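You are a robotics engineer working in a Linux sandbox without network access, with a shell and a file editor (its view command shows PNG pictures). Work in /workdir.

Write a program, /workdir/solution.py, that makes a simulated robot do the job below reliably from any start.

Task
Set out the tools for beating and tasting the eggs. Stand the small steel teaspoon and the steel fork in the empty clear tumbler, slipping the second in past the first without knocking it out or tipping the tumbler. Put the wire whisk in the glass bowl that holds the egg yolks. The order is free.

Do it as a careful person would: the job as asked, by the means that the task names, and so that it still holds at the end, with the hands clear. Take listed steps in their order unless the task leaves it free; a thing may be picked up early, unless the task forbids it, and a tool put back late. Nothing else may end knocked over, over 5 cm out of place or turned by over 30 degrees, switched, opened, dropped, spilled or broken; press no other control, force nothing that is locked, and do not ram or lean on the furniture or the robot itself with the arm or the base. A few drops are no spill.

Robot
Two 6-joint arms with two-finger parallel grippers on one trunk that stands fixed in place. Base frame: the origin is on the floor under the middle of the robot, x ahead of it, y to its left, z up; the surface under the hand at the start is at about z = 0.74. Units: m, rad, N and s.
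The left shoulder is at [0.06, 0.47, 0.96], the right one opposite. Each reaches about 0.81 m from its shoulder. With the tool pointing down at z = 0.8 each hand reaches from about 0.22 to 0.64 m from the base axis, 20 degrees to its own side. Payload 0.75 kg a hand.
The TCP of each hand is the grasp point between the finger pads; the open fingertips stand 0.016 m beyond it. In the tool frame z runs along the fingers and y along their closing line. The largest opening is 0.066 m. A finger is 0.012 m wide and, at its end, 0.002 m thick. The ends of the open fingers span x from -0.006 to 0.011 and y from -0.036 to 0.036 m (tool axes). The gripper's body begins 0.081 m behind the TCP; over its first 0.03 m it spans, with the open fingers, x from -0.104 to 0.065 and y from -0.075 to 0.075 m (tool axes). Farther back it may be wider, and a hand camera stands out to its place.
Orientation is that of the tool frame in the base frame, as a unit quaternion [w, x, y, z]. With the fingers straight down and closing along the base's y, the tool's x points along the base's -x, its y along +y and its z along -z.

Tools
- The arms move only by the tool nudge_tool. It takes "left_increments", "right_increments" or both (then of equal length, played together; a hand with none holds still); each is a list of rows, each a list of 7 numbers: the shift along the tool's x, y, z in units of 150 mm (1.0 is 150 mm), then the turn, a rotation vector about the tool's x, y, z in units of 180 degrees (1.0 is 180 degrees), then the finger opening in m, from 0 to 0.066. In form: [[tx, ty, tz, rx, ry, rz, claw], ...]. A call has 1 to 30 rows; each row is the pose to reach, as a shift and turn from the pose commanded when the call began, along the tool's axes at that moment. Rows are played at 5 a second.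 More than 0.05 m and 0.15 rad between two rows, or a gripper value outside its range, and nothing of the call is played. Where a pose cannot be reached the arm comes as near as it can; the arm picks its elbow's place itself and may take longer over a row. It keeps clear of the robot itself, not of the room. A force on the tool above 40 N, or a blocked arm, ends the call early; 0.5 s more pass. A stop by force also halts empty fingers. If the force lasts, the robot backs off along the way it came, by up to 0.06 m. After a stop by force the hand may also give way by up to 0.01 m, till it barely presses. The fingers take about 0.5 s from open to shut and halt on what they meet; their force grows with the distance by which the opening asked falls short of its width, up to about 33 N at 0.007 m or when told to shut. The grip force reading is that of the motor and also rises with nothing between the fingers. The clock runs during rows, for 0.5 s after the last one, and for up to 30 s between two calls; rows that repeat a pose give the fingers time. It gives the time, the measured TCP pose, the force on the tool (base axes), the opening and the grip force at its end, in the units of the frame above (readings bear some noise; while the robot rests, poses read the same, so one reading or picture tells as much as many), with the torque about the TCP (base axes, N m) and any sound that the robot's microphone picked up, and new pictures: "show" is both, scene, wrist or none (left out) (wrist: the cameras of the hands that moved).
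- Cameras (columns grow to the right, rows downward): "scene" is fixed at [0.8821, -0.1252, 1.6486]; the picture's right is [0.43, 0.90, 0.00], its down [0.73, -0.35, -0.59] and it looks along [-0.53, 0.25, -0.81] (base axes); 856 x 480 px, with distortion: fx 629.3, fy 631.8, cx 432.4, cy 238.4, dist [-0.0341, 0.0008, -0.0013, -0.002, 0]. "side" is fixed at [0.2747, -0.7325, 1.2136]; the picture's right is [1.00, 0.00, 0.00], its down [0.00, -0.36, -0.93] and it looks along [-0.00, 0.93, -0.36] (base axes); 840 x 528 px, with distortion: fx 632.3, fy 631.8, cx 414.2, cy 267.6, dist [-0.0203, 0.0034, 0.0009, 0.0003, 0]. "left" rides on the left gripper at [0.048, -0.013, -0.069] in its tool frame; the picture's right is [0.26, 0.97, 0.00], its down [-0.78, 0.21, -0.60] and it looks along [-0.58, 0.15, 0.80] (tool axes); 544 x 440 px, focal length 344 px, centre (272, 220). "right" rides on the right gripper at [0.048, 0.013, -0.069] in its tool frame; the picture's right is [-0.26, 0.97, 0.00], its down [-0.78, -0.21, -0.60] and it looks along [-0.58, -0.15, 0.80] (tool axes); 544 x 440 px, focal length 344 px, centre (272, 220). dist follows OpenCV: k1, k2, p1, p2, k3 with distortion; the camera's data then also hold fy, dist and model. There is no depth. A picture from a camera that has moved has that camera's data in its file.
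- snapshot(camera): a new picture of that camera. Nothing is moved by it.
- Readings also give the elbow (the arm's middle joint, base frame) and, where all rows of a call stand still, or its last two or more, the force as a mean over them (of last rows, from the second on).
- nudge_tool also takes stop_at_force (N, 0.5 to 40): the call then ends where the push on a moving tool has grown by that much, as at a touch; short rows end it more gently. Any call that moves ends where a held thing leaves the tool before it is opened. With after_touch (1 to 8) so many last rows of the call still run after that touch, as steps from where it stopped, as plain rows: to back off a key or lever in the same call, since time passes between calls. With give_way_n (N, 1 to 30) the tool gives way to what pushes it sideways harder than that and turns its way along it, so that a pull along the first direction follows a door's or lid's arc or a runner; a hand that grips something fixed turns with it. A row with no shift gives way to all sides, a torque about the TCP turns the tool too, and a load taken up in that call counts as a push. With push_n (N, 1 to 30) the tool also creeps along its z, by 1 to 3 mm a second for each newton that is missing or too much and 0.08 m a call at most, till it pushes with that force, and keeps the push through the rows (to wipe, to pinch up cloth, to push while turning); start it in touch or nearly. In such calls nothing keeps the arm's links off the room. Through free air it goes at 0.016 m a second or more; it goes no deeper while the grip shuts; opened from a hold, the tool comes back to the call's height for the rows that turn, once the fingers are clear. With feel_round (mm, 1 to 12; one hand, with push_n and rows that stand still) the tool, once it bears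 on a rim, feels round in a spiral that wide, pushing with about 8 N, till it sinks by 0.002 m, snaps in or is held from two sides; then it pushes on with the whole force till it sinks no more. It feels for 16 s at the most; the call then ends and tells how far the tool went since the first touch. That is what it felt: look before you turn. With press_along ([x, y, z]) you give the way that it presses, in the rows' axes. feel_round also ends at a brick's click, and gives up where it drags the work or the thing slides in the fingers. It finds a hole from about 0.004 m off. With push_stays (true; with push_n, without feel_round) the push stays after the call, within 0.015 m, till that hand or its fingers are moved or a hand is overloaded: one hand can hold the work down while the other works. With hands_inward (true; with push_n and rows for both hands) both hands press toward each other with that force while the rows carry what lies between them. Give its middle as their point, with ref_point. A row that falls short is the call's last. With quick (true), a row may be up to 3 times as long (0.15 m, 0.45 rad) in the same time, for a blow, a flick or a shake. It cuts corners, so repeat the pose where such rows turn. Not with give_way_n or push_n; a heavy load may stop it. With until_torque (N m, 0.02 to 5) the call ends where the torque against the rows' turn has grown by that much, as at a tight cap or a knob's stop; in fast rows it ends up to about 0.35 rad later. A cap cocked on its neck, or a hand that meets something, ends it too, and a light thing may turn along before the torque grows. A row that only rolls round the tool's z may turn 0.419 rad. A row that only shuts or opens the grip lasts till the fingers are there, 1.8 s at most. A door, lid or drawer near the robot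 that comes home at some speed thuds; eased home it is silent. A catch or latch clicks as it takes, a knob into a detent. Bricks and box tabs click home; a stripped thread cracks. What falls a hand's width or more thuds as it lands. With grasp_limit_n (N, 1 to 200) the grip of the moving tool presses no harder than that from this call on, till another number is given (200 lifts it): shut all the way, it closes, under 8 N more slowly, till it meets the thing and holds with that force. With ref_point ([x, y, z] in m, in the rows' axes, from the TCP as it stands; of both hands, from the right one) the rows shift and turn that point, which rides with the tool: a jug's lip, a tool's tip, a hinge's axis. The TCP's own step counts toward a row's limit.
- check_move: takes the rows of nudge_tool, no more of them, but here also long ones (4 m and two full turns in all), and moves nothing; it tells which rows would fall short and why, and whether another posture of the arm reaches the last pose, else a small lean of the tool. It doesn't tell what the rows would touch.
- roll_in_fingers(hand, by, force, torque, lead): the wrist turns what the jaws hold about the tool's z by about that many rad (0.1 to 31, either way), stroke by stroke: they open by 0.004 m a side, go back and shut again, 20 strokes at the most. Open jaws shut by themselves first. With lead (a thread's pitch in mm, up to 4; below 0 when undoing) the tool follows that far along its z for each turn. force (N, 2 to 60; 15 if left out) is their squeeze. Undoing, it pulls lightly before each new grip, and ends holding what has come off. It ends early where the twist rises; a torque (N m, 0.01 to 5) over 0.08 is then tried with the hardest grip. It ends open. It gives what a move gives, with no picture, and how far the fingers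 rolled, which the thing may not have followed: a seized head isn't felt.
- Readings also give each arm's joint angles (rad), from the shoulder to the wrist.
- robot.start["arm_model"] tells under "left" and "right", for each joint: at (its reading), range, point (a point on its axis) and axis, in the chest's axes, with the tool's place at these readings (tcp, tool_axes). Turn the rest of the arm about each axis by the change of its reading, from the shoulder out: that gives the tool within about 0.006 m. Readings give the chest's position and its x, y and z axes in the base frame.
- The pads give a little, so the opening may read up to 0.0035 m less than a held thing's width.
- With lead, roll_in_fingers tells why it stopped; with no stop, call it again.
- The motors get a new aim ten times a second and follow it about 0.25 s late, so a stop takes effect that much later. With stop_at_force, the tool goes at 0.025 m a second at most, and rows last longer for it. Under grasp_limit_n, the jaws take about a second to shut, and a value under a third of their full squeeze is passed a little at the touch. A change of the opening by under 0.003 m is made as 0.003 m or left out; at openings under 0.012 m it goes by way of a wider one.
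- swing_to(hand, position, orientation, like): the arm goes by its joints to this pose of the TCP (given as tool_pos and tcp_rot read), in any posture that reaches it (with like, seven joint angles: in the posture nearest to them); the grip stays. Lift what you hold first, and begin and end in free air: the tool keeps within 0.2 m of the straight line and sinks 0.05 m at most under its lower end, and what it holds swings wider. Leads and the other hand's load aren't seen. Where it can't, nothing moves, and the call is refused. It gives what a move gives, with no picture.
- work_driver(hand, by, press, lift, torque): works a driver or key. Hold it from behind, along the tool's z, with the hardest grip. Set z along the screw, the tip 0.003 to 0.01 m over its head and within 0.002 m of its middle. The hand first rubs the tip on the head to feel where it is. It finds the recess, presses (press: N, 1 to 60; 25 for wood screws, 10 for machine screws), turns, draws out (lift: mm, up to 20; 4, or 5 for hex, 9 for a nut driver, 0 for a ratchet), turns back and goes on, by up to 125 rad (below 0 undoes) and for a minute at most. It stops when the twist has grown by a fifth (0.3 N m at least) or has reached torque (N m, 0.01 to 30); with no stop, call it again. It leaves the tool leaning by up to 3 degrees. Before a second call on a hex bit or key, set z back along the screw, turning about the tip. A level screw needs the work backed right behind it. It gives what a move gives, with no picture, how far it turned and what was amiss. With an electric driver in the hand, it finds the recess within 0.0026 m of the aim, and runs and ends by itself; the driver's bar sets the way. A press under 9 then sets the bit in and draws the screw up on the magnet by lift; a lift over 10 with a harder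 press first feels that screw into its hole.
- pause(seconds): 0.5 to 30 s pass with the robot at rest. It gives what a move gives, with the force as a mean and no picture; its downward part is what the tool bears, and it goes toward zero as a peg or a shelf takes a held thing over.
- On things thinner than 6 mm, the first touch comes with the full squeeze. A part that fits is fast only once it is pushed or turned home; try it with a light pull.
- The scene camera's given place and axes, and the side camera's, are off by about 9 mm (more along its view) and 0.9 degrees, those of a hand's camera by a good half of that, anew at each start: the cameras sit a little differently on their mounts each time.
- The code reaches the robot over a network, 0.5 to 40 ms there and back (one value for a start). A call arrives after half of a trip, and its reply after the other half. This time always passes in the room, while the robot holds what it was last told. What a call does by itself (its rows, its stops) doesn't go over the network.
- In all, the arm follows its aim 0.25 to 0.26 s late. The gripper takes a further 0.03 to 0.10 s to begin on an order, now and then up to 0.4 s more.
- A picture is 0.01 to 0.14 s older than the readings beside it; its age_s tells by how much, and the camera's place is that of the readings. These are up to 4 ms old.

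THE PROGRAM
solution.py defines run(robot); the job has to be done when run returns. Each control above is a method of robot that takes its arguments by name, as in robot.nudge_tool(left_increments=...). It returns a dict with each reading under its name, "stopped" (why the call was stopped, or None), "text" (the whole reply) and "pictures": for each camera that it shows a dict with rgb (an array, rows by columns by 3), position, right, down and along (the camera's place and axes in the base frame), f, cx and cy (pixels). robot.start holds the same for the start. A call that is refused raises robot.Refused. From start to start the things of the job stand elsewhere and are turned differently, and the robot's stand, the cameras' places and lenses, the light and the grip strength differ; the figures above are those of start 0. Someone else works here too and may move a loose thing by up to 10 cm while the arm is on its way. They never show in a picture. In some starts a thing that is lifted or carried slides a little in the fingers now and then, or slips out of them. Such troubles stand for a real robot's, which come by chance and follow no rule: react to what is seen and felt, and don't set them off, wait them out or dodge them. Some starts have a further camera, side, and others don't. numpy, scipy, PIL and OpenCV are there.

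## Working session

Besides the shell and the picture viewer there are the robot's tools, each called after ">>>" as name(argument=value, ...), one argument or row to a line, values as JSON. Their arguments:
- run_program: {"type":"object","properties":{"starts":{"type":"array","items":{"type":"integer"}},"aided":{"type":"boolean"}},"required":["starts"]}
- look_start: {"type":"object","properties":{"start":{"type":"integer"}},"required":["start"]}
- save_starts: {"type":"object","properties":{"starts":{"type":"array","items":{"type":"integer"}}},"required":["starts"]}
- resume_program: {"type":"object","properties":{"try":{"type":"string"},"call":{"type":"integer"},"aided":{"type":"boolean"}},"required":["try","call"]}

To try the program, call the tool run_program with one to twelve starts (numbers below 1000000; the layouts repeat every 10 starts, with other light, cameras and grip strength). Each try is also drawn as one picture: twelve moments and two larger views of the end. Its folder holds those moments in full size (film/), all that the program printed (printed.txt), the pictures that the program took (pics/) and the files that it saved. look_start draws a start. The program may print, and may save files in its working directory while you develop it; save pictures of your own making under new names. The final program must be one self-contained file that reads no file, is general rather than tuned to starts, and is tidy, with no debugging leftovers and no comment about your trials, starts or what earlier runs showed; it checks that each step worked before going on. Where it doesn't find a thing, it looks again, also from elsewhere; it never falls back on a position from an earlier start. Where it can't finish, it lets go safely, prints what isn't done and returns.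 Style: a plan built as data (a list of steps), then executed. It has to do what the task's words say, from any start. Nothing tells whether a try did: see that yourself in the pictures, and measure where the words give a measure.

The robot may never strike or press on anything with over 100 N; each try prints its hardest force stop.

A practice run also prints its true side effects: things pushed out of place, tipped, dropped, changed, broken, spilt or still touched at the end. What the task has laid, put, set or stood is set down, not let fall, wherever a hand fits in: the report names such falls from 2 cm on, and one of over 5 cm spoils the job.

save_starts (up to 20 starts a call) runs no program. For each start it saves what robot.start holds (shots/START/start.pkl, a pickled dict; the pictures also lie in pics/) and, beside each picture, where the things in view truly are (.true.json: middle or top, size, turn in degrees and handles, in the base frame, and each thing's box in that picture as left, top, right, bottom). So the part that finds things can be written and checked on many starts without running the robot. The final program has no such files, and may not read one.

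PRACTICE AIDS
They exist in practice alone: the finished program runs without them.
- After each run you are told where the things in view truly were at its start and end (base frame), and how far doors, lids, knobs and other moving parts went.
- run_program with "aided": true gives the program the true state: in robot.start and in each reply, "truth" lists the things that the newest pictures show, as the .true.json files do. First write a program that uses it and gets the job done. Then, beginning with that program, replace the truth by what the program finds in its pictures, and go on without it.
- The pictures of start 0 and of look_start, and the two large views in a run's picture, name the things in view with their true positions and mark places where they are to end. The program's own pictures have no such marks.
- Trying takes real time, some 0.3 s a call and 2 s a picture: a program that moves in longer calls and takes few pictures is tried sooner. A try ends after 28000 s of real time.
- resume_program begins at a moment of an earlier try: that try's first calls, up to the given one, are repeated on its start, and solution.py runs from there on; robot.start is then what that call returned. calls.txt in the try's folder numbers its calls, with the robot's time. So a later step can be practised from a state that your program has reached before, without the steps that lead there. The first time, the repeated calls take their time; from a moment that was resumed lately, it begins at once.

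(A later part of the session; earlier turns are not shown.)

```bash
cd /workdir && ls && ls src dev && cat build.sh && wc -l src/* solution.py && cmp solution.py dev/final_v2.py && echo same
```

```text
__pycache__
build.sh
data
dev
pics
runs
shots
show_truth.py
solution.py
src
start0
dev:
a1.py
a2.py
a3.py
a4.py
a5.py
a6.py
a7.py
a8.py
a9.py
an.py
b1.py
b2.py
b3.py
b4.py
b5.py
b6.py
ba.py
common.py
e1.py
e2.py
e2lib.py
e3.py
e4.py
e5.py
e5r.py
e5v.py
e6.py
e7.py
f1.py
fake.py
final_v1.py
final_v2.py
h1.py
h2.py
h3.py
hook102.py
hook118.py
lib0.py
mont.py
p1.py
p2.py
p3.py
p4.py
p5.py
p6.py
rimcases.pkl
rl.py
runs.txt
s1.py
s2.py
s3.py
s4.py
src_v1
sub.py
t1.py
t2.py
t3.py
t4.py
t5.py
t6.py
tr.sh
u1.py
u2.py
u3.py
u4.py
u5.py
u6.py
u7.py
un.py
v1.py
v2.py
v3.py
v4.py
v5.py
v6.py
v7.py
vis0.py
w1.py
w2.py
w3.py
w4.py
w5.py
w6.py
x1.py
x2.py
y1.py
y2.py

src:
10_base.py
20_vision.py
30_arm.py
40_plan.py
50_job.py
90_debug.py
#!/bin/sh
cd /workdir
cat src/10_base.py src/20_vision.py src/30_arm.py src/40_plan.py src/50_job.py > solution.py
[ "$1" = final ] || cat src/90_debug.py >> solution.py
python3 -m py_compile solution.py && wc -l solution.py
   151 src/10_base.py
   463 src/20_vision.py
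   175 src/30_arm.py
   308 src/40_plan.py
   397 src/50_job.py
   125 src/90_debug.py
  1494 solution.py
  3113 total
same
```

```bash
cd /workdir && cat src/50_job.py
```

```text
# ---------------------------------------------------------------- doing it

PARKING = np.array([0.16, 0.62, 1.08])
CROSSWISE = turn(2, np.pi / 2)
# Places that cover the table between them, in the order in which they are looked at.
LOOKOUTS = [Pose(np.array([x, y, TABLE]), CROSSWISE) for x, y in [
    (0.36, -0.04), (0.35, -0.26), (0.36, 0.12), (0.30, -0.42), (0.46, -0.16),
    (0.29, -0.10), (0.46, -0.38), (0.50, 0.26), (0.32, 0.30), (0.54, 0.04)]]
# The match that leaves no doubt, and the one that will do in a look aimed at the thing.
SURE = {TEASPOON: 0.88, FORK: 0.88, WHISK: 0.76, TUMBLER: 0.85, BOWL: 0.7}
LIKELY = {TEASPOON: 0.76, FORK: 0.78, WHISK: 0.65, TUMBLER: 0.8, BOWL: 0.57}
SEEN_LEANING = {TEASPOON: 0.58, FORK: 0.66, WHISK: 0.63}


class Job:
    def __init__(self, robot):
        self.robot = robot
        self.arms = [Arm(robot, name) for name in ("right", "left")]
        self.table = Table(self.arms)
        self.load = self.entry = self.rim = None
        self.regrasps, self.refuted = Counter(), []
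        self.sought, self.missing = set(UTENSILS + VESSELS), set()

    def done(self, thing):
        return thing in self.table.placed and thing not in self.sought | self.missing

    def loose(self):
        return [thing for thing in UTENSILS if not self.done(thing)]

    # -------- getting about

    def travel(self, arm, goal):
        arm.play(self.table.route(arm, goal, self.load))

    def parked(self, arm):
        return apart(arm.aim.p, PARKING * [1, arm.side, 1]) < 0.05

    def park(self, arm):
        if not self.parked(arm):
            self.travel(arm, Pose(PARKING * [1, arm.side, 1], fingers_down(arm.side * rad(60))))

    def take_turn(self, arm, goal):
        """Move the other arm out of the way, then this one to the goal with its hand open."""
        for other in self.arms:
            if other is not arm:
                self.park(other)
        arm.claw = OPEN
        self.travel(arm, goal)

    # -------- finding things

    def found(self, thing):
        self.sought.discard(thing)
        self.missing.discard(thing)

    def look_into(self, view, vessel, rim):
        """Strike off the utensils that a hand's picture shows in the vessel."""
        table = self.table
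        for thing in table.inside(vessel):
            score, pose = find_leaning(view, thing, vessel, rim, bearing(table.poses[thing].R[:, 0]))
            if score >= SEEN_LEANING[thing]:
                table.poses[thing] = pose + (table.poses[vessel].p - rim)
                self.found(thing)
                view.hide(thing, pose, 0.003)

    def lying_in(self, view, area):
        for thing in self.table.placed:
            view.hide(thing, self.table.poses[thing], 0.025)
        return identify(view, self.loose(), area) if self.loose() else {}

    def study(self, view, target=None):
        """What a picture shows, as {thing: (score, pose)}; a vessel's contents count only where it is the target."""
        seen = {}
        for vessel in VESSELS:
            rim, score = find_vessel(view, vessel, WORKTOP)
            if score > 0.55:
                seen[vessel] = score, Pose(rim, CROSSWISE)
                if target and apart(target.p, rim) < 0.15:
                    self.look_into(view, vessel, rim)
        return seen | self.lying_in(view, WORKTOP)

    def from_afar(self):
        """The fixed camera's view, and what it shows, each thing at its proper height."""
        view = View(self.robot.snapshot(camera="scene")["pictures"]["scene"], self.table.offset)
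        return view, {thing: (score, Pose(view.at_height(pose.p, TABLE + thing.height), pose.R))
                      for thing, (score, pose) in self.study(view).items()}

    def adopt(self, afar):
        """Map what the fixed camera shows beyond doubt, or where it is known to be.

        It takes a nearer look to make out the whisk's wires or what stands in a vessel,
        and to believe in a place where a hand has looked in vain.
        """
        table = self.table
        for thing, (score, pose) in afar.items():
            unproven = [WHISK, *table.placed] + [sought for sought, place in self.refuted if pose.near(place, 0.03)]
            if thing not in unproven and (score >= SURE[thing] or table.agrees(thing, pose)):
                table.note(thing, pose)
                table.mapped.add(thing)
                self.found(thing)

    def look_at(self, target):
        """Study the place with the hand that gets at it best; each find is placed by the nearest mapped thing."""
        table = self.table
        options = [(*table.vantage(arm, target), arm) for arm in self.arms]
        merit, vantage, arm = max(options, key=lambda option: option[0] - 0.2 * self.parked(option[2]))
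        if merit < 0:
            return {}
        self.take_turn(arm, vantage)
        seen = self.study(arm.look(), target)
        marks = [(pose.p, table.poses[thing].p - pose.p) for thing, (score, pose) in seen.items()
                 if thing in table.mapped and table.agrees(thing, pose, 0.08) and score > FAIR]
        for thing, (score, pose) in seen.items():
            error = min([(0.2, np.zeros(3))] + [(apart(mark, pose.p), error) for mark, error in marks],
                        key=lambda pair: pair[0])[1]
            seen[thing] = score, pose + error
        return seen

    def search(self, hints):
        """Look with the hands at the hints, then at doubtful finds, then all over, till nothing is sought."""
        queue = [(2, *hint) for hint in hints] + [(0, None, lookout) for lookout in LOOKOUTS]
        tried, doubtful = [], []
        while queue and self.sought and len(tried) < 20:
            _, wanted, target = queue.pop(np.argmax([urgency for urgency, _, _ in queue]))
            if wanted and (wanted not in self.sought or any(
                    thing is wanted and apart(place, target.p) < 0.03 for thing, place in tried)):
                continue
            tried.append((wanted, target.p))
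            for thing, (score, pose) in self.look_at(target).items():
                aimed_at = thing is wanted and apart(pose.p, target.p) < 0.08
                if score < (LIKELY if aimed_at else SURE)[thing]:
                    queue.append((score - LIKELY[thing] + 0.03, thing, pose))
                    doubtful.append((thing, score, pose))
                elif thing in self.sought:
                    if thing in self.table.placed or not self.table.agrees(thing, pose):
                        self.table.note(thing, pose)
                        self.table.mapped.discard(thing)
                    self.found(thing)
        self.settle_for(doubtful)
        self.missing |= self.sought
        self.sought = set()

    def settle_for(self, doubtful):
        """A utensil that is partly hidden never matches well; three looks that agree will do for it."""
        for thing in self.sought & set(UTENSILS) - set(self.table.placed):
            poses = [pose for seen, score, pose in doubtful if seen is thing and score > FAIR]
            votes = [sum(pose.near(other, 0.025) for other in poses) for pose in poses]
            if max(votes, default=0) >= 3:
                self.table.note(thing, poses[np.argmax(votes)])
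                self.found(thing)

    def survey(self):
        """Bring the map up to date, from afar where that will do."""
        for arm in self.arms:
            self.park(arm)
        view, afar = self.from_afar()
        self.table.note_bare_parts(view)
        self.table.mapped &= {WHISK}
        self.adopt(afar)
        self.search([(thing, pose) for thing, (_, pose) in afar.items()] + list(self.table.poses.items()))
        self.adopt(afar)

    # -------- steps

    def follow(self, arm, thing, pose):
        score, pose = refit(arm.look(), thing, pose)
        if score < FAIR:
            raise Trouble(f"the {thing.name} is no longer there")
        return pose

    def check_load(self):
        if not self.load.holds():
            raise Trouble(f"the {self.load.thing.name} is not in the {self.load.arm.name} hand")

    def let_go(self):
        self.check_load()
        self.load.arm.set_fingers(self.load.opening)
        self.load = None

    def grasp(self, grip):
        """Take hold of the utensil on the table, looking at it again at each height."""
        arm, thing, table = grip.arm, grip.thing, self.table
        self.take_turn(arm, grip.above(table.poses[thing], *APPROACH[0]))
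        score, pose = self.lying_in(arm.look(), around(table.poses[thing].p, 0.17)).get(thing, (0, None))
        if score < FAIR:
            self.refuted.append((thing, table.poses[thing]))
            raise Trouble(f"the {thing.name} is no longer there")
        table.align(thing, pose)
        if table.grip_merit(grip, table.poses[thing]) < -0.1 - table.whim:
            raise Trouble(f"the {thing.name} does not lie as expected")
        if apart(arm.aim.p, grip.above(pose, *APPROACH[0]).p) > 0.03:
            self.travel(arm, grip.above(table.poses[thing], *APPROACH[0]))
        if table.merit(arm, grip.above(pose, *APPROACH[1]), OPEN, [thing]) < 0.8:
            arm.set_fingers(grip.opening)
        for stage in APPROACH[1:]:
            arm.come_down(grip.above(pose, *stage))
            pose = self.follow(arm, thing, pose)
            arm.claw = grip.opening
        goal = grip.above(pose, *APPROACH[-1])
        for _ in range(3):
            if apart(arm.pose.p, goal.p) > 0.003:
                arm.steer(goal + UP * (arm.pose.p[2] - goal.p[2]))
        arm.touch_down(TABLE + grip.tool().p[2], 0.016)
        pose = self.follow(arm, thing, pose)
        if abs((pose.inverse() @ arm.pose).place(UP[None] * FINGERTIP)[0, 1]) > 0.009:
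            raise Trouble(f"the {thing.name} is not between the fingers")
        self.load = grip.held_at(pose)
        arm.set_fingers(0.0, grip.sink)
        self.check_load()

    def check_seat(self):
        """A handle that is held askew, by its faces or by its broad end would swivel on the way."""
        arm, thing = self.load.arm, self.load.thing
        if not thing.seat[0] < arm.opening < thing.seat[1] and self.regrasps[thing] < 3:
            self.regrasps[thing] += 1
            self.let_go()
            raise Trouble(f"the {thing.name} sits badly in the fingers")

    def lift(self):
        self.load.arm.lift(0.07)
        self.check_load()

    def set_down(self, pose):
        grip, arm = self.load, self.load.arm
        tool = pose @ grip.tool()
        self.travel(arm, arm.raised(tool, 0.06))
        self.check_load()
        self.table.note(grip.thing, pose)
        self.table.mapped.add(grip.thing)
        arm.come_down(tool + UP * 0.018)
        arm.touch_down(tool.p[2], 0.035)
        self.let_go()
        arm.lift(0.08)

    def sight(self, grip, vessel):
        """Settle the way in, seeing the vessel from where the hand will work so that the arm's errors cancel."""
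        arm, table = grip.arm, self.table
        expected, self.entry = table.best_entry(grip, vessel)
        goal = backed_off(arm, (self.entry.rest + table.poses[vessel].p) @ grip.shut().tool(), vessel)
        self.take_turn(arm, arm.raised(goal, 0.04))
        arm.steer(goal)
        view = arm.look()
        self.rim, score = find_vessel(view, vessel, around(table.poses[vessel].p, 0.08))
        if score < FAIR or (vessel is BOWL and not shows_yolks(view, self.rim)):
            raise Trouble(f"the {vessel.name} is no longer there")
        table.align(vessel, Pose(self.rim, CROSSWISE))
        self.look_into(view, vessel, self.rim)
        if table.entry_merit(grip, vessel, self.entry) < min(expected - 0.2, 0.3):
            raise Trouble(f"the way into the {vessel.name} is not as expected")

    def tool_at(self, depth):
        return (self.entry.at(depth) + self.rim) @ self.load.tool()

    def check_vessel(self, vessel, views, least):
        """The vessel's rim, made sure of again while the hand holds something over it."""
        if near := vessel is TUMBLER and rim_past_fingers(views, self.rim):
            rim, score = near
            moved = score < least
        else:
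            rim, (score, pose) = self.rim, self.from_afar()[1].get(vessel, (0, None))
            moved = vessel in self.table.mapped and score >= SURE[vessel] and not self.table.agrees(vessel, pose, 0.025)
        if moved:
            raise Trouble(f"the {vessel.name} is no longer there")
        return rim

    def bring(self, vessel):
        """Carry the utensil over the vessel's mouth and line it up as it now sits in the fingers."""
        arm, thing, table = self.load.arm, self.load.thing, self.table
        table.placed[thing], table.poses[thing] = vessel, self.entry.rest + table.poses[vessel].p
        self.travel(arm, arm.raised(self.tool_at(0), 0.045))
        views = [arm.look()]
        arm.steer(self.tool_at(0))
        views.append(arm.look())
        self.check_load()
        self.rim = self.check_vessel(vessel, views, 0.5)
        self.load = self.load.held_at(find_held(views, thing, arm.pose @ self.load.tool().inverse()))
        if table.entry_merit(self.load, vessel, self.entry) < -0.5:
            raise Trouble(f"the {thing.name} sits badly in the fingers")
        for _ in range(2):
            if apart(arm.pose.p, self.tool_at(0).p) > 0.004 or arm.pose.angle_to(self.tool_at(0)) > rad(4):
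                arm.steer(self.tool_at(0))

    def lower(self, vessel):
        """Ease the utensil down to the vessel's floor; if that fails, draw it straight out again."""
        arm, thing = self.load.arm, self.load.thing
        try:
            before, free_lag = arm.look(), 0.011
            for depth in (0.2, 0.4, 0.6, 0.75, 0.9, 1):
                arm.steer(self.tool_at(depth), 0.008)
                self.check_load()
                if arm.lag() > free_lag + 0.005:
                    arm.stop_pressing()
                    break
                free_lag = max(arm.lag(), 0.006)
                if depth == 0.4:
                    self.check_vessel(vessel, [before, arm.look()], 0.35)
            if arm.pose.p[2] > self.tool_at(1).p[2] + 0.02:
                raise Trouble(f"something holds the {thing.name} up")
        except Trouble:
            arm.line(arm.aim + UP * (self.tool_at(0).p[2] + 0.03 - arm.aim.p[2]), 0.012)
            raise

    def release(self, vessel):
        """Let go, back off and see that the vessel holds all that it should."""
        arm, table = self.load.arm, self.table
        self.let_go()
        self.sought |= set(table.inside(vessel))
        arm.steer(backed_off(arm, arm.pose, vessel))
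        arm.set_fingers(OPEN)
        view = arm.look()
        rim, score = find_vessel(view, vessel, around(self.rim, 0.04))
        if score > 0.55:
            self.look_into(view, vessel, rim)
        if self.sought:
            raise Trouble(f"it is not clear what the {vessel.name} holds")

    # -------- planning and mending

    def plan(self, thing, vessel):
        """The steps that bring the utensil into the vessel, by way of a handier spot if need be."""
        table = self.table
        if self.missing & {thing, vessel}:
            raise Trouble(f"the {thing.name} or the {vessel.name} is nowhere to be seen")
        steps = []
        merit, grip = table.direct(thing, vessel, table.poses[thing])
        if merit < 0.45:
            better, carrying, spot = table.stopover(thing, vessel, table.carrying_grips(thing))
            if better > merit + 0.12 or merit < 0.1:
                steps = [(self.grasp, carrying), (self.lift,), (self.set_down, spot)]
                merit, grip = table.direct(thing, vessel, spot)
                merit = min(merit, better)
        if merit < 0.1 - table.whim:
            raise Trouble(f"no hand gets at the {thing.name}")
        return steps + [(self.sight, grip, vessel), (self.grasp, grip), (self.check_seat,), (self.lift,),
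                        (self.bring, vessel), (self.lower, vessel), (self.release, vessel)]

    def note_loss(self):
        """What has slipped out of the hand lies about there, unless it was over its vessel."""
        grip, self.load = self.load, None
        pose = grip.arm.pose @ grip.tool().inverse()
        if apart(pose.p, self.table.poses[dict(GOALS)[grip.thing]].p) > 0.12:
            self.table.note(grip.thing, lying(np.r_[pose.p, bearing(pose.R[:, 0])]))
        self.table.mapped.discard(grip.thing)
        grip.arm.set_fingers(grip.opening)

    def free_hands(self):
        """Lift both hands off the table, and lay down what one of them still holds."""
        if self.load and not self.load.holds():
            self.note_loss()
        for arm in self.arms:
            if arm.pose.p[2] < TABLE + 0.06:
                arm.lift(0.09)
            if arm.adrift:
                arm.fix_aim()
        if self.load:
            thing = self.load.thing
            self.adopt(self.from_afar()[1])
            self.set_down(self.table.stopover(thing, dict(GOALS)[thing], [(1.0, self.load)])[2])

    def attempt(self, thing, vessel):
        self.free_hands()
        self.sought |= self.missing & {thing, vessel}
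        self.survey()
        if not self.done(thing):
            for step, *arguments in self.plan(thing, vessel):
                step(*arguments)

    def finish(self):
        for _ in range(3):
            with suppress(Trouble, self.robot.Refused):
                self.free_hands()
                for arm in self.arms:
                    self.park(arm)
                return


GOALS = [(TEASPOON, TUMBLER), (FORK, TUMBLER), (WHISK, BOWL)]
ATTEMPTS = 12


def run(robot):
    job, failures = Job(robot), Counter()
    while todo := [goal for goal in GOALS if not job.done(goal[0]) and failures[goal] < ATTEMPTS]:
        # After many failures another goal gets its turn; the whisk goes last unless nothing else helps.
        goal = min(todo, key=lambda goal: failures[goal] // 5 + (goal[0] is WHISK))
        job.table.whim = min(0.1 * failures[goal], 0.4)
        try:
            job.attempt(*goal)
        except (Trouble, robot.Refused) as trouble:
            print(f"{goal[0].name}: {trouble}")
            failures[goal] += 3 if job.missing & set(goal) else 1
            job.sought |= set(goal)
    job.finish()
    for thing, vessel in GOALS:
        if not job.done(thing):
            print(f"Not done: the {thing.name} was not seen in the {vessel.name}.")
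```

```bash
cd /workdir && cat src/10_base.py src/30_arm.py
```

```text
"""Stand the teaspoon and the fork in the tumbler, and put the whisk in the bowl of yolks."""
from collections import Counter
from contextlib import suppress
from dataclasses import dataclass, replace
from itertools import combinations, product, takewhile

import cv2
import numpy as np
from scipy.spatial.transform import Rotation

# ---------------------------------------------------------------- geometry

TABLE = 0.74
UP = np.array([0.0, 0.0, 1.0])
rad = np.radians


def unit(v):
    return v / np.maximum(np.linalg.norm(v, axis=-1, keepdims=True), 1e-9)


def heading(angle):
    return np.stack([np.cos(angle), np.sin(angle), np.zeros_like(angle)], -1)


def bearing(v):
    return np.arctan2(v[..., 1], v[..., 0])


def wrap(angle):
    return (angle + np.pi) % (2 * np.pi) - np.pi


def apart(a, b):
    """Distance seen from above."""
    return np.linalg.norm((np.asarray(a)[..., :2] - np.asarray(b)[..., :2]), axis=-1)


def turn(axis, angle):
    """Rotation matrices about x (0), y (1) or z (2)."""
    i, j = (axis + 1) % 3, (axis + 2) % 3
    R = np.zeros(np.shape(angle) + (3, 3))
    R[..., axis, axis] = 1
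    R[..., i, i] = R[..., j, j] = np.cos(angle)
    R[..., j, i] = np.sin(angle)
    R[..., i, j] = -R[..., j, i]
    return R


@dataclass
class Pose:
    """A place and its axes; both may be stacks of them."""
    p: np.ndarray
    R: np.ndarray

    def __matmul__(self, other):
        return Pose(self.p + (self.R @ other.p[..., None])[..., 0], self.R @ other.R)

    def __add__(self, shift):
        return Pose(self.p + shift, self.R)

    def inverse(self):
        Rt = self.R.swapaxes(-1, -2)
        return Pose(-(Rt @ self.p[..., None])[..., 0], Rt)

    def place(self, points):
        return self.p[..., None, :] + points @ self.R.swapaxes(-1, -2)

    def steps_to(self, goal, count):
        """So many poses along the straight way to the goal, which is the last."""
        twist = Rotation.from_matrix(self.R.T @ goal.R).as_rotvec()
        return [Pose(self.p + (goal.p - self.p) * t, self.R @ Rotation.from_rotvec(twist * t).as_matrix())
                for t in np.arange(1, count + 1) / count]

    def angle_to(self, other):
        return np.arccos(np.clip(((self.R * other.R).sum((-1, -2)) - 1) / 2, -1, 1))

    def near(self, other, within):
        return apart(self.p, other.p) < within and self.angle_to(other) < 0.3


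def stack(poses):
    return Pose(np.array([pose.p for pose in poses]), np.array([pose.R for pose in poses]))


# ---------------------------------------------------------------- the things of the job

SECTIONS = 32


class Utensil:
    """A steel tool. Its frame lies on the table under its middle, with x toward its head.

    The outline gives, in mm: distance from the tip, height, half width, half thickness.
    Counted from the tip, it is made of wires up to `wires` and stands on `foot` in a vessel.
    Of `holds`, the first is the place to hold it by for putting it into a vessel; the others
    are for just moving it, the best first. `gauge` is the width of its handle, and `seat` the
    range of finger openings that tell of a sound grip at the first hold.
    """
    height = 0.0

    def __init__(self, name, wires, foot, gauge, seat, holds, outline):
        self.name, self.wires, self.foot = name, wires, foot
        self.gauge, self.seat, self.holds = gauge, seat, holds
        self.outline = np.array(outline) / 1000
        self.length = self.outline[-1, 0]
        along = np.linspace(0.002, self.length - 0.002, SECTIONS)
        self.along = np.r_[along, -0.003, -0.008, self.length + 0.003, self.length + 0.008]
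        inside = np.clip(self.along, 0.002, self.length - 0.002)
        self.spine = self.point(self.along)
        self.wide, self.thick = (np.interp(inside, *self.outline.T[[0, k]]) for k in (2, 3))
        self.wiry = self.along < wires

    def point(self, along):
        height = np.interp(along, *self.outline.T[:2])
        return np.stack([self.length / 2 - along, np.zeros_like(height), height], -1)


TEASPOON = Utensil("teaspoon", wires=-1, foot=0.002, gauge=0.008, seat=(0.004, 0.0095),
                   holds=(0.113, 0.068, 0.085, 0.056, 0.113, 0.128), outline=[
    (0, 9, 2, 1), (4, 9, 8, 2), (11, 8, 12.5, 4), (22, 7, 14.5, 6), (33, 9, 12.5, 5),
    (40, 11, 8, 3), (46, 13, 2.5, 1), (55, 12.5, 2, 1), (100, 5, 4, 1), (115, 2.7, 4.5, 1),
    (135, 1.5, 4.3, 1), (140, 1.5, 2, 1)])
FORK = Utensil("fork", wires=0.046, foot=0.002, gauge=0.009, seat=(0.004, 0.0103),
               holds=(0.15, 0.105, 0.125, 0.092, 0.15, 0.182), outline=[
    (0, 21, 11, 1), (20, 7, 12, 1), (38, 1.5, 12.5, 1), (48, 2, 12.5, 1), (60, 5, 11, 1),
    (70, 9, 7, 1), (83, 12.5, 3, 1.3), (95, 12, 3, 1.3), (125, 7.5, 4.3, 1.3),
    (150, 4.5, 5.2, 1.3), (180, 2, 5.7, 1.3), (195, 2, 4, 1.3)])
WHISK = Utensil("whisk", wires=0.169, foot=0.04, gauge=0.02, seat=(0.0188, 0.022),
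                holds=(0.24, 0.2, 0.225), outline=[
    (0, 29, 5, 5), (5, 29, 12, 12), (15, 28, 21, 21), (40, 26.5, 28, 28), (70, 24.5, 25, 25),
    (100, 22.5, 18, 18), (130, 20.5, 11, 11), (168, 17.5, 5, 5), (171, 17, 10.5, 10.5),
    (278, 10.5, 10.5, 10.5)])


@dataclass(frozen=True)
class Vessel:
    """A round vessel; its place is the middle of its rim.

    A utensil's foot rests `floor` over the table in it, and at most `play` from the middle.
    """
    name: str
    radius: float
    height: float
    floor: float
    play: float


TUMBLER = Vessel("tumbler", 0.040, 0.092, 0.010, 0.028)
BOWL = Vessel("bowl of yolks", 0.103, 0.085, 0.036, 0.06)
UTENSILS, VESSELS = (TEASPOON, FORK, WHISK), (TUMBLER, BOWL)

# ---------------------------------------------------------------- one arm

OPEN = 0.066
FINGERTIP = 0.016
CAMERA = np.array([0.048, 0.0, -0.069])
# The hand rests so far under what it is told, and on its way it may trail so much lower yet.
SAG, TRAIL = 0.009, 0.025
# The joints' friction swallows so much of a small move.
SLACK = 0.003
# The hand as balls in the tool frame: x, y, z, radius. A finger's y counts from its pad.
FINGER_BALLS = np.array([[0, 2, 11, 5], [0, 5, -3, 9], [0, 9, -20, 14], [14, 13, -45, 16],
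                         [-14, 13, -45, 16], [0, 12, -65, 20]]) / 1000
BODY_BALLS = np.array([[0, y, -94, 22] for y in (-57, -20, 20, 57)] + [
    [48, 0, -80, 20], [-78, 0, -115, 34], [-40, 0, -125, 25], [0, 0, -130, 38], [0, 0, -170, 40]]) / 1000


class Trouble(Exception):
    """A step did not work; the message tells how."""


def fingers_down(yaw, pitch=0.0, roll=0.0):
    """Tool axes with the camera looking toward yaw and the fingers pitched toward it."""
    return turn(2, yaw) @ turn(0, roll) @ turn(1, np.pi - np.asarray(pitch))


class Arm:
    def __init__(self, robot, name):
        self.robot, self.name = robot, name
        model = robot.start["arm_model"][name]
        _, shoulder, _, elbow, _, wrist, _ = np.array(model["point"])
        self.shoulder = shoulder + robot.start["chest position"]
        self.side = np.sign(self.shoulder[1])
        self.upper, self.fore, self.hand = np.linalg.norm(
            [elbow - shoulder, wrist - elbow, model["tcp"] - wrist], axis=1)
        self.read(robot.start)
        self.aim, self.claw, self.adrift = self.pose, OPEN, True
        self.mount, self.contrast = np.zeros(3), 0.6
        self.calibrate(robot.start["pictures"][name])

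    def read(self, reply):
        quaternion = np.roll(reply[f"{self.name}_tcp_rot"], -1)
        self.pose = Pose(np.array(reply[f"{self.name}_tool_pos"]), Rotation.from_quat(quaternion).as_matrix())
        self.opening = reply[f"{self.name}_grip_width"]
        self.angles = reply[f"{self.name}_joint angles"]
        self.push = reply[f"{self.name}_ft_force"][2]

    def wrist(self, pose):
        return pose.p - pose.R[..., 2] * self.hand

    def joints(self, pose):
        """Swing, lift, bend, twist, nod and roll that give the tool this pose."""
        reach = self.wrist(pose) - self.shoulder
        cosine = ((reach ** 2).sum(-1) - self.upper ** 2 - self.fore ** 2) / (2 * self.upper * self.fore)
        swing, bend = bearing(reach), np.arccos(np.clip(cosine, -1, 1))
        lift = (np.arctan2(apart(reach, 0 * UP), reach[..., 2])
                - np.arctan2(self.fore * np.sin(bend), self.upper + self.fore * np.cos(bend)))
        M = (turn(2, swing) @ turn(1, lift + bend)).swapaxes(-1, -2) @ pose.R
        return np.stack([swing, lift, bend, bearing(M[..., 2]), np.arccos(np.clip(M[..., 2, 2], -1, 1)),
                         np.arctan2(M[..., 2, 1], -M[..., 2, 0])], -1)

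    def elbow(self, joints):
        return self.shoulder + (turn(2, joints[..., 0]) @ turn(1, joints[..., 1]))[..., 2] * self.upper

    def pose_of(self, joints):
        swing, lift, bend, twist, nod, roll = np.moveaxis(joints, -1, 0)
        forearm = turn(2, swing) @ turn(1, lift + bend)
        R = forearm @ turn(2, twist) @ turn(1, nod) @ turn(2, roll)
        return Pose(self.elbow(joints) + forearm[..., 2] * self.fore + R[..., 2] * self.hand, R)

    def ease(self, pose):
        """1 where the arm holds the pose with room to spare, 0 or less where it should not go."""
        span = np.linalg.norm(self.wrist(pose) - self.shoulder, axis=-1)
        _, lift, _, twist, nod, roll = np.moveaxis(self.joints(pose), -1, 0)
        return np.minimum(1, np.min([
            (self.upper + self.fore - 0.019 - span) / 0.035, (span - 0.22) / 0.05, (1.36 - lift) / 0.1,
            (nod - 0.15) / 0.25, (2.17 - nod) / 0.12, (3.03 - abs(twist)) / 0.25, (3.03 - abs(roll)) / 0.2], 0))

    def raised(self, pose, rise):
        """The pose so much higher, drawn in toward the shoulder where the arm would stretch more."""
        reach = self.wrist(pose) - self.shoulder
        span = np.maximum(np.linalg.norm(reach, axis=-1), 0.555)
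        level = apart(reach, 0 * UP)
        most = np.sqrt(np.maximum(span ** 2 - (reach[..., 2] + rise) ** 2, 0.01))
        return pose + (UP * rise - heading(bearing(reach)) * np.maximum(level - most, 0)[..., None])

    def balls(self, pose, opening):
        """Centres and radii of balls that cover fingers, hand and forearm."""
        finger = FINGER_BALLS + [0, opening / 2, 0, 0]
        hand = np.concatenate([finger, finger * [1, -1, 1, 1], BODY_BALLS])
        wrist, elbow = self.wrist(pose), self.elbow(self.joints(pose))
        forearm = np.stack([wrist + (elbow - wrist) * part for part in (0, 0.25, 0.5, 0.75)], -2)
        return np.concatenate([pose.place(hand[:, :3]), forearm], -2), np.r_[hand[:, 3], [0.045] * 4]

    def play(self, poses):
        """Run through poses that lie one row apart."""
        while poses:
            back = self.aim.inverse()
            part = list(takewhile(lambda pose: pose.angle_to(self.aim) < 2.8, poses[:30]))
            rows = [np.r_[step.p / 0.15, Rotation.from_matrix(step.R).as_rotvec() / np.pi, self.claw].tolist()
                    for step in (back @ pose for pose in part)]
            reply = self.robot.nudge_tool(**{f"{self.name}_increments": rows})
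            self.read(reply)
            if reply["stopped"] or "out of reach" in reply["text"]:
                self.aim, self.adrift = self.pose, True
                raise Trouble(f"the {self.name} arm was stopped: {reply['stopped'] or 'out of reach'}")
            self.aim, poses = part[-1], poses[len(part):]

    def fix_aim(self):
        """Give the arm its pose outright, since a call that ends early leaves its aim unknown."""
        with suppress(self.robot.Refused):
            here = self.pose
            self.read(self.robot.swing_to(
                hand=self.name, position=(here.p + UP * SAG).tolist(), like=self.angles,
                orientation=np.roll(Rotation.from_matrix(here.R).as_quat(), 1).tolist()))
            self.aim, self.adrift = here, False

    def line(self, goal, step=0.025):
        rows = 1 + int(max(np.linalg.norm(goal.p - self.aim.p) / step, self.aim.angle_to(goal) / 0.12))
        self.play(self.aim.steps_to(goal, rows))

    def steer(self, goal, step=0.012):
        """Go straight to the goal, allowing for how far the soft joints now trail their aim."""
        self.line(Pose(goal.p + self.aim.p - self.pose.p, goal.R @ self.pose.R.T @ self.aim.R), step)

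    def lift(self, rise):
        self.line(self.raised(self.aim, rise), 0.015)

    def set_fingers(self, claw, sink=0.0):
        if sink:
            self.line(self.aim + UP * -(sink + SLACK))
        self.claw = claw
        self.play([self.aim] * 3)

    def lag(self):
        """How far the hand stands over its aim; it grows when something holds the hand up."""
        return self.pose.p[2] - self.aim.p[2]

    def come_down(self, goal):
        """Steer down to the goal in short moves, and go back up if something holds the hand up."""
        for pose in self.pose.steps_to(goal, 1 + int(abs(self.pose.p[2] - goal.p[2]) / 0.016)):
            self.steer(pose)
            if self.lag() > 0.016:
                self.lift(0.1)
                raise Trouble(f"something is in the way of the {self.name} hand")

    def stop_pressing(self):
        self.line(self.aim + UP * (self.lag() - 0.004))

    def touch_down(self, expected, leeway):
        """Sink in small steps till the hand stops following, which should be near that height."""
        free_lag, free_push = 0.009, max(self.push, 7)
        while self.pose.p[2] > expected - 0.02:
            before = self.pose.p[2]
            self.line(self.aim + UP * -0.0025)
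            if before - self.pose.p[2] > 0.0015:
                free_lag, free_push = max(self.lag(), 0.004), max(self.push, 5)
            elif self.lag() > free_lag + 0.004 or self.push > free_push + 5:
                self.stop_pressing()
                break
        if not -0.02 < self.pose.p[2] - expected < leeway:
            raise Trouble(f"the {self.name} hand did not meet the table where it should")

    def look(self):
        reply = self.robot.nudge_tool(show="wrist", **{f"{self.name}_increments": [[0.0] * 6 + [self.claw]]})
        self.read(reply)
        self.calibrate(reply["pictures"][self.name])
        return View(reply["pictures"][self.name], self.pose.R @ self.mount, self.pose, self.opening)

    def calibrate(self, picture):
        """Keep the camera's place as told by the clearest picture of the open fingers so far."""
        if self.contrast < 0.9 and self.opening > OPEN - 0.005:
            shift, contrast = View(picture, tool=self.pose, opening=self.opening).mount_error()
            if contrast > self.contrast:
                self.mount, self.contrast = shift, contrast
```

```bash
cd /workdir && cat src/40_plan.py
```

```text
# ---------------------------------------------------------------- choosing how to do it

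LEAN = rad(17)
WHISK_SLOPE = rad(25)
DROOP = rad(15)
CELL = 0.005
# Heights over the grasp at which the hand looks, and how far back it stays to see the whole handle.
APPROACH = [(0.11, 0.05), (0.05, 0.03), (0.014, 0.0)]


@dataclass
class Grip:
    """Where and how an arm takes a lying utensil: distance from its tip and the fingers' angles."""
    arm: Arm
    thing: Utensil
    along: float
    pitch: float
    roll: float = 0.0
    skew: float = 0.0

    @property
    def opening(self):
        return self.thing.gauge + 0.025

    @property
    def sink(self):
        """How far a rolled hand has to come down so that its lower finger shuts along the table."""
        return (self.opening - self.thing.gauge) / 2 * abs(np.sin(self.roll))

    def bites(self):
        """Whether the handle stands high enough for the upper finger of a rolled hand to meet it."""
        return 1.5 * self.thing.gauge * abs(np.sin(self.roll)) < self.thing.point(self.along)[2]

    def tool(self):
        """The tool's pose in the utensil's frame, with the open fingers on the table."""
        R = fingers_down(self.skew, self.pitch, self.roll)
        rise = 0.0055 * abs(np.sin(self.pitch)) + self.opening / 2 * abs(np.sin(self.roll))
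        return Pose(np.array([self.thing.length / 2 - self.along, 0, rise]) - R[:, 2] * FINGERTIP, R)

    def shut(self):
        """Shutting the fingers turns the utensil in line with them."""
        return replace(self, skew=0.0)

    def above(self, pose, height, back):
        return self.arm.raised(pose @ (self.tool() + [-back, -2 * back * np.tan(self.roll), 0]), height)

    def held_at(self, pose):
        """The grip that the hand, as it stands, has on the utensil at that pose."""
        tool = pose.inverse() @ self.arm.pose
        fingers = tool.R[:, 2]
        return replace(self.shut(), along=self.thing.length / 2 - tool.p[0] - fingers[0] * FINGERTIP,
                       pitch=np.arctan2(fingers[0], -fingers[2]))

    def holds(self):
        """Whether the fingers have the handle, be it by its edges or by its faces."""
        return 0.6 * self.thing.outline[-1, 3] < self.arm.opening < self.thing.gauge + 0.008


@dataclass
class Entry:
    """A way into a vessel: the utensil's poses over the mouth and at rest, counted from the rim's middle."""
    mouth: Pose
    rest: Pose

    def at(self, depth):
        """The way leads straight down at first, and ahead only near the floor."""
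        return self.mouth + (self.rest.p - self.mouth.p) * np.power(depth, [6, 6, 1])


def entries(thing, vessel, foot):
    """All ways in. The whisk reaches to the far wall, lest its heavy handle tip it out over the rim.

    Cutlery goes in head first, leaning away from the hand, on the side of an earlier piece's foot.
    """
    for azimuth in rad(np.arange(-180.0, 180, 10)):
        ahead, aside = heading(azimuth), heading(azimuth + np.pi / 2)
        if vessel is TUMBLER:
            R = turn(2, azimuth + np.pi) @ turn(1, np.pi / 2 - LEAN)
            shift = aside * 0.006 * (aside @ foot) - ahead * 0.003 - R @ thing.point(0.02)
            yield Entry(Pose(shift + UP * 0.042, R), Pose(shift + UP * (0.028 - vessel.height), R))
        else:
            R = turn(2, azimuth) @ turn(1, WHISK_SLOPE)
            head = Pose(-R @ thing.point(0.045), R)
            yield Entry(head + (ahead * 0.023 + UP * 0.06), head + (ahead * 0.048 + UP * (0.046 - vessel.height)))


def ball_gap(centres, radii, others, other_radii):
    return (np.linalg.norm(centres[..., None, :] - others, axis=-1) - other_radii).min(-1) - radii


def body_of(thing, pose):
    return pose.place(thing.spine[:SECTIONS:2]), np.maximum(thing.wide, thing.thick)[:SECTIONS:2]


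class Table:
    """A map of what stands where, and the choices that follow from it.

    The fixed camera is off by much the same for all that it has `mapped`; that `offset` is
    learnt whenever a hand sees one of these things from close by.
    """

    def __init__(self, arms):
        self.arms = arms
        self.poses, self.placed, self.mapped = {}, {}, set()
        self.offset, self.whim = np.zeros(3), 0.0
        self.corner = self.bare = None

    def note(self, thing, pose):
        """Keep where a utensil lies, or a vessel stands with all that it holds."""
        pose = pose + UP * (TABLE + thing.height - pose.p[2])
        for content in self.inside(thing):
            self.poses[content] += pose.p - self.poses[thing].p
        self.poses[thing] = pose
        self.placed.pop(thing, None)

    def agrees(self, thing, pose, within=0.05):
        return thing in self.poses and self.poses[thing].near(pose, within)

    def align(self, thing, pose):
        """Note what a hand sees from close by. If the map holds, it shifts along as a whole."""
        if thing in self.mapped and self.agrees(thing, pose, 0.06):
            shift = (pose.p - self.poses[thing].p) * [1, 1, 0]
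            self.offset, self.corner = self.offset + shift, self.corner + shift[:2]
            self.poses = {other: known + shift for other, known in self.poses.items()}
        self.note(thing, pose)

    def inside(self, vessel):
        """What has been brought to the vessel, the latest first."""
        return [thing for thing, place in self.placed.items() if place is vessel][::-1]

    def choose(self, merits):
        """The number of the best option. After a failure, chance has a say, so as not to repeat it."""
        merits = np.asarray(merits)
        return (merits + self.whim * RANDOM.random(len(merits)) * (merits > 0.3)).argmax()

    def note_bare_parts(self, view):
        """Map the bare table top. Paper of much the same colour is told by its lack of grain."""
        uv = view.project(table_grid(WORKTOP, CELL))
        bare = view.sample(view.bare, uv) > 0.5
        grain = blur(view.sample(blur(np.minimum(dark_lines(view, 0.0013), 0.12) ** 2, 2), uv), 2.5)
        paper = cv2.dilate(np.uint8(bare & (grain < 0.12 * np.median(grain[bare]))), disc(4))
        bare = cv2.morphologyEx(np.pad(cv2.medianBlur(np.uint8(bare > paper), 5), 9), cv2.MORPH_CLOSE, disc(7))
        self.corner, self.bare = WORKTOP[0] - 9 * CELL, cv2.distanceTransform(bare, cv2.DIST_L2, 3) * CELL

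    def room(self, points):
        """How far these places lie inside the bare part of the table."""
        cell = np.clip(np.round((points[..., :2] - self.corner) / CELL), 0, np.array(self.bare.shape) - 1).astype(int)
        return self.bare[cell[..., 0], cell[..., 1]]

    def gap(self, centres, radii, without=()):
        """The least distance from these balls to the robot's stand, the vessels and the utensils.

        A piece in the tumbler may lean any way once another has gone in past it; it gets twice the room.
        """
        def to_block(beside, top):
            return np.hypot(np.maximum(beside, 0), np.maximum(centres[..., 2] - top, 0)) - radii

        gaps = [to_block(centres[..., 0] - 0.18, 0.85)]
        for thing, pose in self.poses.items():
            if thing in VESSELS:
                gaps.append(to_block(apart(centres, pose.p) - thing.radius, pose.p[2]))
            elif thing not in without:
                gaps.append(ball_gap(centres, radii, *body_of(thing, pose)))
        for thing in [thing for thing in self.inside(TUMBLER) if thing not in without][1:]:
            beside = apart(centres, self.poses[TUMBLER].p) - 0.4 * thing.length
            gaps.append(to_block(beside, TABLE + thing.length) / 2)
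        return np.min(gaps, 0).min(-1)

    def merit(self, arm, tool, opening, without=()):
        """1 for a pose of the tool that is easy and well clear of everything, 0 or less for a bad one."""
        centres, radii = arm.balls(tool, opening)
        body_height = (centres[..., 2] - radii - TABLE)[..., 2 * len(FINGER_BALLS):].min(-1)
        return np.minimum(arm.ease(tool), (np.minimum(self.gap(centres, radii, without), body_height) - 0.004) / 0.02)

    def grip_merit(self, grip, pose):
        stages = [(grip.above(pose, *APPROACH[0]), OPEN), (grip.above(pose, *APPROACH[1]), grip.opening),
                  (pose @ grip.tool(), grip.opening)]
        merit = np.min([self.merit(grip.arm, *stage, without=[grip.thing]) for stage in stages], 0)
        return merit - 0.3 * abs(grip.pitch - 0.2) - 0.5 * abs(grip.roll) - 0.8 * abs(grip.skew)

    def foot_in(self, vessel, but):
        """The level direction to the foot of another utensil in the vessel; zero if there is none."""
        feet = [heading(bearing(self.poses[thing].R[:, 0])) for thing in self.inside(vessel) if thing is not but]
        return feet[0] if feet else np.zeros(3)

    def entry_merit(self, grip, vessel, entry):
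        """How well the hand fits along this way in. A second piece best goes in crosswise to the first."""
        arm, merits = grip.arm, []
        tools = [(entry.at(depth) + self.poses[vessel].p) @ grip.shut().tool() for depth in (0, 0.5, 1)]
        for tool in tools + [backed_off(arm, tools[-1], vessel)]:
            merits.append(np.minimum(arm.ease(tool), 2 * self.merit(arm, tool, grip.opening, [grip.thing])))
        ahead = heading(bearing(entry.rest.R[..., 0])) * (-1 if vessel is TUMBLER else 1)
        return np.min(merits, 0) - 1.5 * (ahead @ self.foot_in(vessel, grip.thing)) ** 2 + 0.1 * (ahead[..., 0] - 1)

    def best_entry(self, grip, vessel):
        """The best way in, after its merit. A first piece should leave a crosswise way for the second."""
        foot = self.foot_in(vessel, grip.thing)
        ways = list(entries(grip.thing, vessel, foot))
        stacked = Entry(stack([way.mouth for way in ways]), stack([way.rest for way in ways]))
        merits = self.entry_merit(grip, vessel, stacked)
        if vessel is TUMBLER and not foot.any():
            second = np.max([self.entry_merit(Grip(arm, FORK, FORK.holds[0], rad(12)), vessel, stacked)
                             for arm in self.arms], 0)
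            crosswise = np.maximum(np.roll(second, len(ways) // 4), np.roll(second, -len(ways) // 4))
            merits += 0.5 * (np.maximum(crosswise, 0) - 1)
        best = self.choose(merits)
        return merits[best], ways[best]

    def placing_grips(self, thing, vessel):
        """Grips by the end of the handle, each with the merit of its best way into the vessel."""
        for arm, pitch in product(self.arms, rad([2, 12, 22, 32])):
            grip = Grip(arm, thing, thing.holds[0], pitch)
            merit, _ = self.best_entry(grip, vessel)
            if merit > -0.3:
                yield from ((merit, replace(grip, skew=skew)) for skew in rad([0, -10, 10]))

    def direct(self, thing, vessel, pose):
        """The best grip for taking the utensil from that pose straight to its vessel, after its merit."""
        options = [(self.grip_merit(grip, pose), entering, grip)
                   for entering, grip in self.placing_grips(thing, vessel)]
        if not options:
            raise Trouble(f"no arm finds a way into the {vessel.name}")
        *merits, grip = options[self.choose([min(merits) + 0.3 * sum(merits) for *merits, _ in options])]
        return min(merits), grip

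    def stopover(self, thing, vessel, grips):
        """The best free spot to move the utensil to with one of these grips: merit, grip, pose."""
        spots = table_grid(WORKTOP, 0.025).reshape(-1, 3)
        spots = spots[self.room(spots) > 0.03]
        rows = np.concatenate([np.c_[spots, np.full(len(spots), yaw)] for yaw in rad(np.arange(0, 360, 15))])
        centres, radii = body_of(thing, lying(rows))
        free = np.minimum((self.room(centres) - radii).min(-1), self.gap(centres, radii, [thing]))
        rows, free = rows[free > 0.012], free[free > 0.012]
        if len(rows) == 0:
            raise Trouble(f"there is no free spot for the {thing.name}")
        onward = np.full(len(rows), -1.0)
        for merit, grip in self.placing_grips(thing, vessel):
            if grip.skew == 0:
                onward = np.maximum(onward, np.minimum(self.grip_merit(grip, lying(rows)), merit))
        onward = np.minimum(onward, free / 0.04)
        keep = np.argsort(-onward)[:600]
        rows, onward, here = rows[keep], onward[keep], self.poses[thing]
        effort = 0.5 * apart(rows, here.p) + 0.04 * here.angle_to(lying(rows))
        options = []
        for taking, grip in grips:
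            merit = np.minimum(np.minimum(self.grip_merit(grip.shut(), lying(rows)) + 0.2, taking + 0.2), onward)
            best = self.choose(merit - effort)
            options.append((merit[best] - effort[best] + 0.3 * taking, merit[best], grip, lying(rows[best])))
        return options[self.choose([option[0] for option in options])][1:]

    def carrying_grips(self, thing):
        """The best grips for just moving the utensil, with their merits."""
        holds = thing.holds[1:]
        grips = [Grip(arm, thing, *how) for arm in self.arms for how in product(
            holds, rad([-25, -12, 0, 12, 25, 40]), rad([0, -6, 6, -12, 12, -22, 22]), rad([0, -12, 12]))]
        rated = [(self.grip_merit(grip, self.poses[thing]) - 0.04 * holds.index(grip.along), grip)
                 for grip in grips if grip.bites()]
        return sorted(rated, key=lambda pair: -pair[0])[:20]

    def vantage(self, arm, target):
        """A pose of the open hand that has the target lengthwise between the fingers in its picture, with its merit."""
        end, swerve, pitch = (a.ravel() for a in np.meshgrid(
            [0, np.pi], rad(np.arange(-75, 76, 15)), rad([-20, -10, 0, 10, 20, 30])))
        R = fingers_down(bearing(target.R[:, 0]) + end + swerve, pitch)
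        tools = Pose(target.p + (R @ unit(CAMERA)) * 0.3, R)
        merits = np.minimum(arm.ease(tools), self.gap(*arm.balls(tools, OPEN)) / 0.07)
        merits = np.where(merits > 0.3, 1 + merits - 0.3 * abs(swerve) - 0.3 * abs(pitch), -1)
        best = self.choose(merits - 0.05 * tools.angle_to(arm.aim))
        return merits[best], Pose(tools.p[best], R[best])

    def route(self, arm, goal, load=None):
        """Rows that lead the arm up, across and down to the goal, as low as is safe."""
        other = next(a for a in self.arms if a is not arm)
        without, best = [load.thing] if load else [], (-np.inf, None)
        for level in np.arange(min(arm.aim.p[2], goal.p[2]), 1.25, 0.03):
            stops = [arm.aim] + [arm.raised(pose, max(0, level - pose.p[2])) for pose in (arm.aim, goal)] + [goal]
            legs = [joint_rows(arm, a, b) for a, b in zip(stops, stops[1:])]
            tools = arm.pose_of(legs[1]) + -TRAIL * UP
            centres, radii = arm.balls(tools, arm.claw)
            gap = ball_gap(centres, radii, *other.balls(other.pose, OPEN)).min() - 0.02
            for grip in (load, replace(load, pitch=load.pitch + DROOP)) if load else ():
                carried, sizes = body_of(grip.thing, tools @ grip.tool().inverse())
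                centres, radii = np.concatenate([centres, carried], -2), np.r_[radii, sizes]
            gap = min(gap, self.gap(centres, radii, without).min(), (centres[..., 2] - radii).min() - TABLE - 0.005)
            merit = min(gap / 0.025, 2 + 2 * min(arm.ease(stops[1]), arm.ease(stops[2])))
            if merit > best[0]:
                best = merit, np.concatenate([leg[1:] for leg in legs])
            if merit >= 1:
                break
        if best[0] < 0:
            raise Trouble(f"the {arm.name} arm finds no free way")
        return [arm.pose_of(joints) for joints in best[1]]


def backed_off(arm, tool, vessel):
    """Where the opened hand leaves the handle free and has the whole vessel in its picture."""
    back, rise = (0.06, 0.03) if vessel is TUMBLER else (0.04, 0.1)
    return arm.raised(tool + tool.R[..., 2] * -back, rise)


def joint_rows(arm, start, goal):
    """Joint angles from start to goal, near enough to each other to be played as rows."""
    first, last = arm.joints(start), arm.joints(goal)
    fine = arm.pose_of(np.linspace(first, last, 21))
    steps = Pose(fine.p[1:], fine.R[1:]), Pose(fine.p[:-1], fine.R[:-1])
    most = max(np.linalg.norm(steps[0].p - steps[1].p, axis=1).max() / 0.035, steps[0].angle_to(steps[1]).max() / 0.13)
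    return np.linspace(first, last, int(np.ceil(20 * most - 1e-3)) + 1)
```

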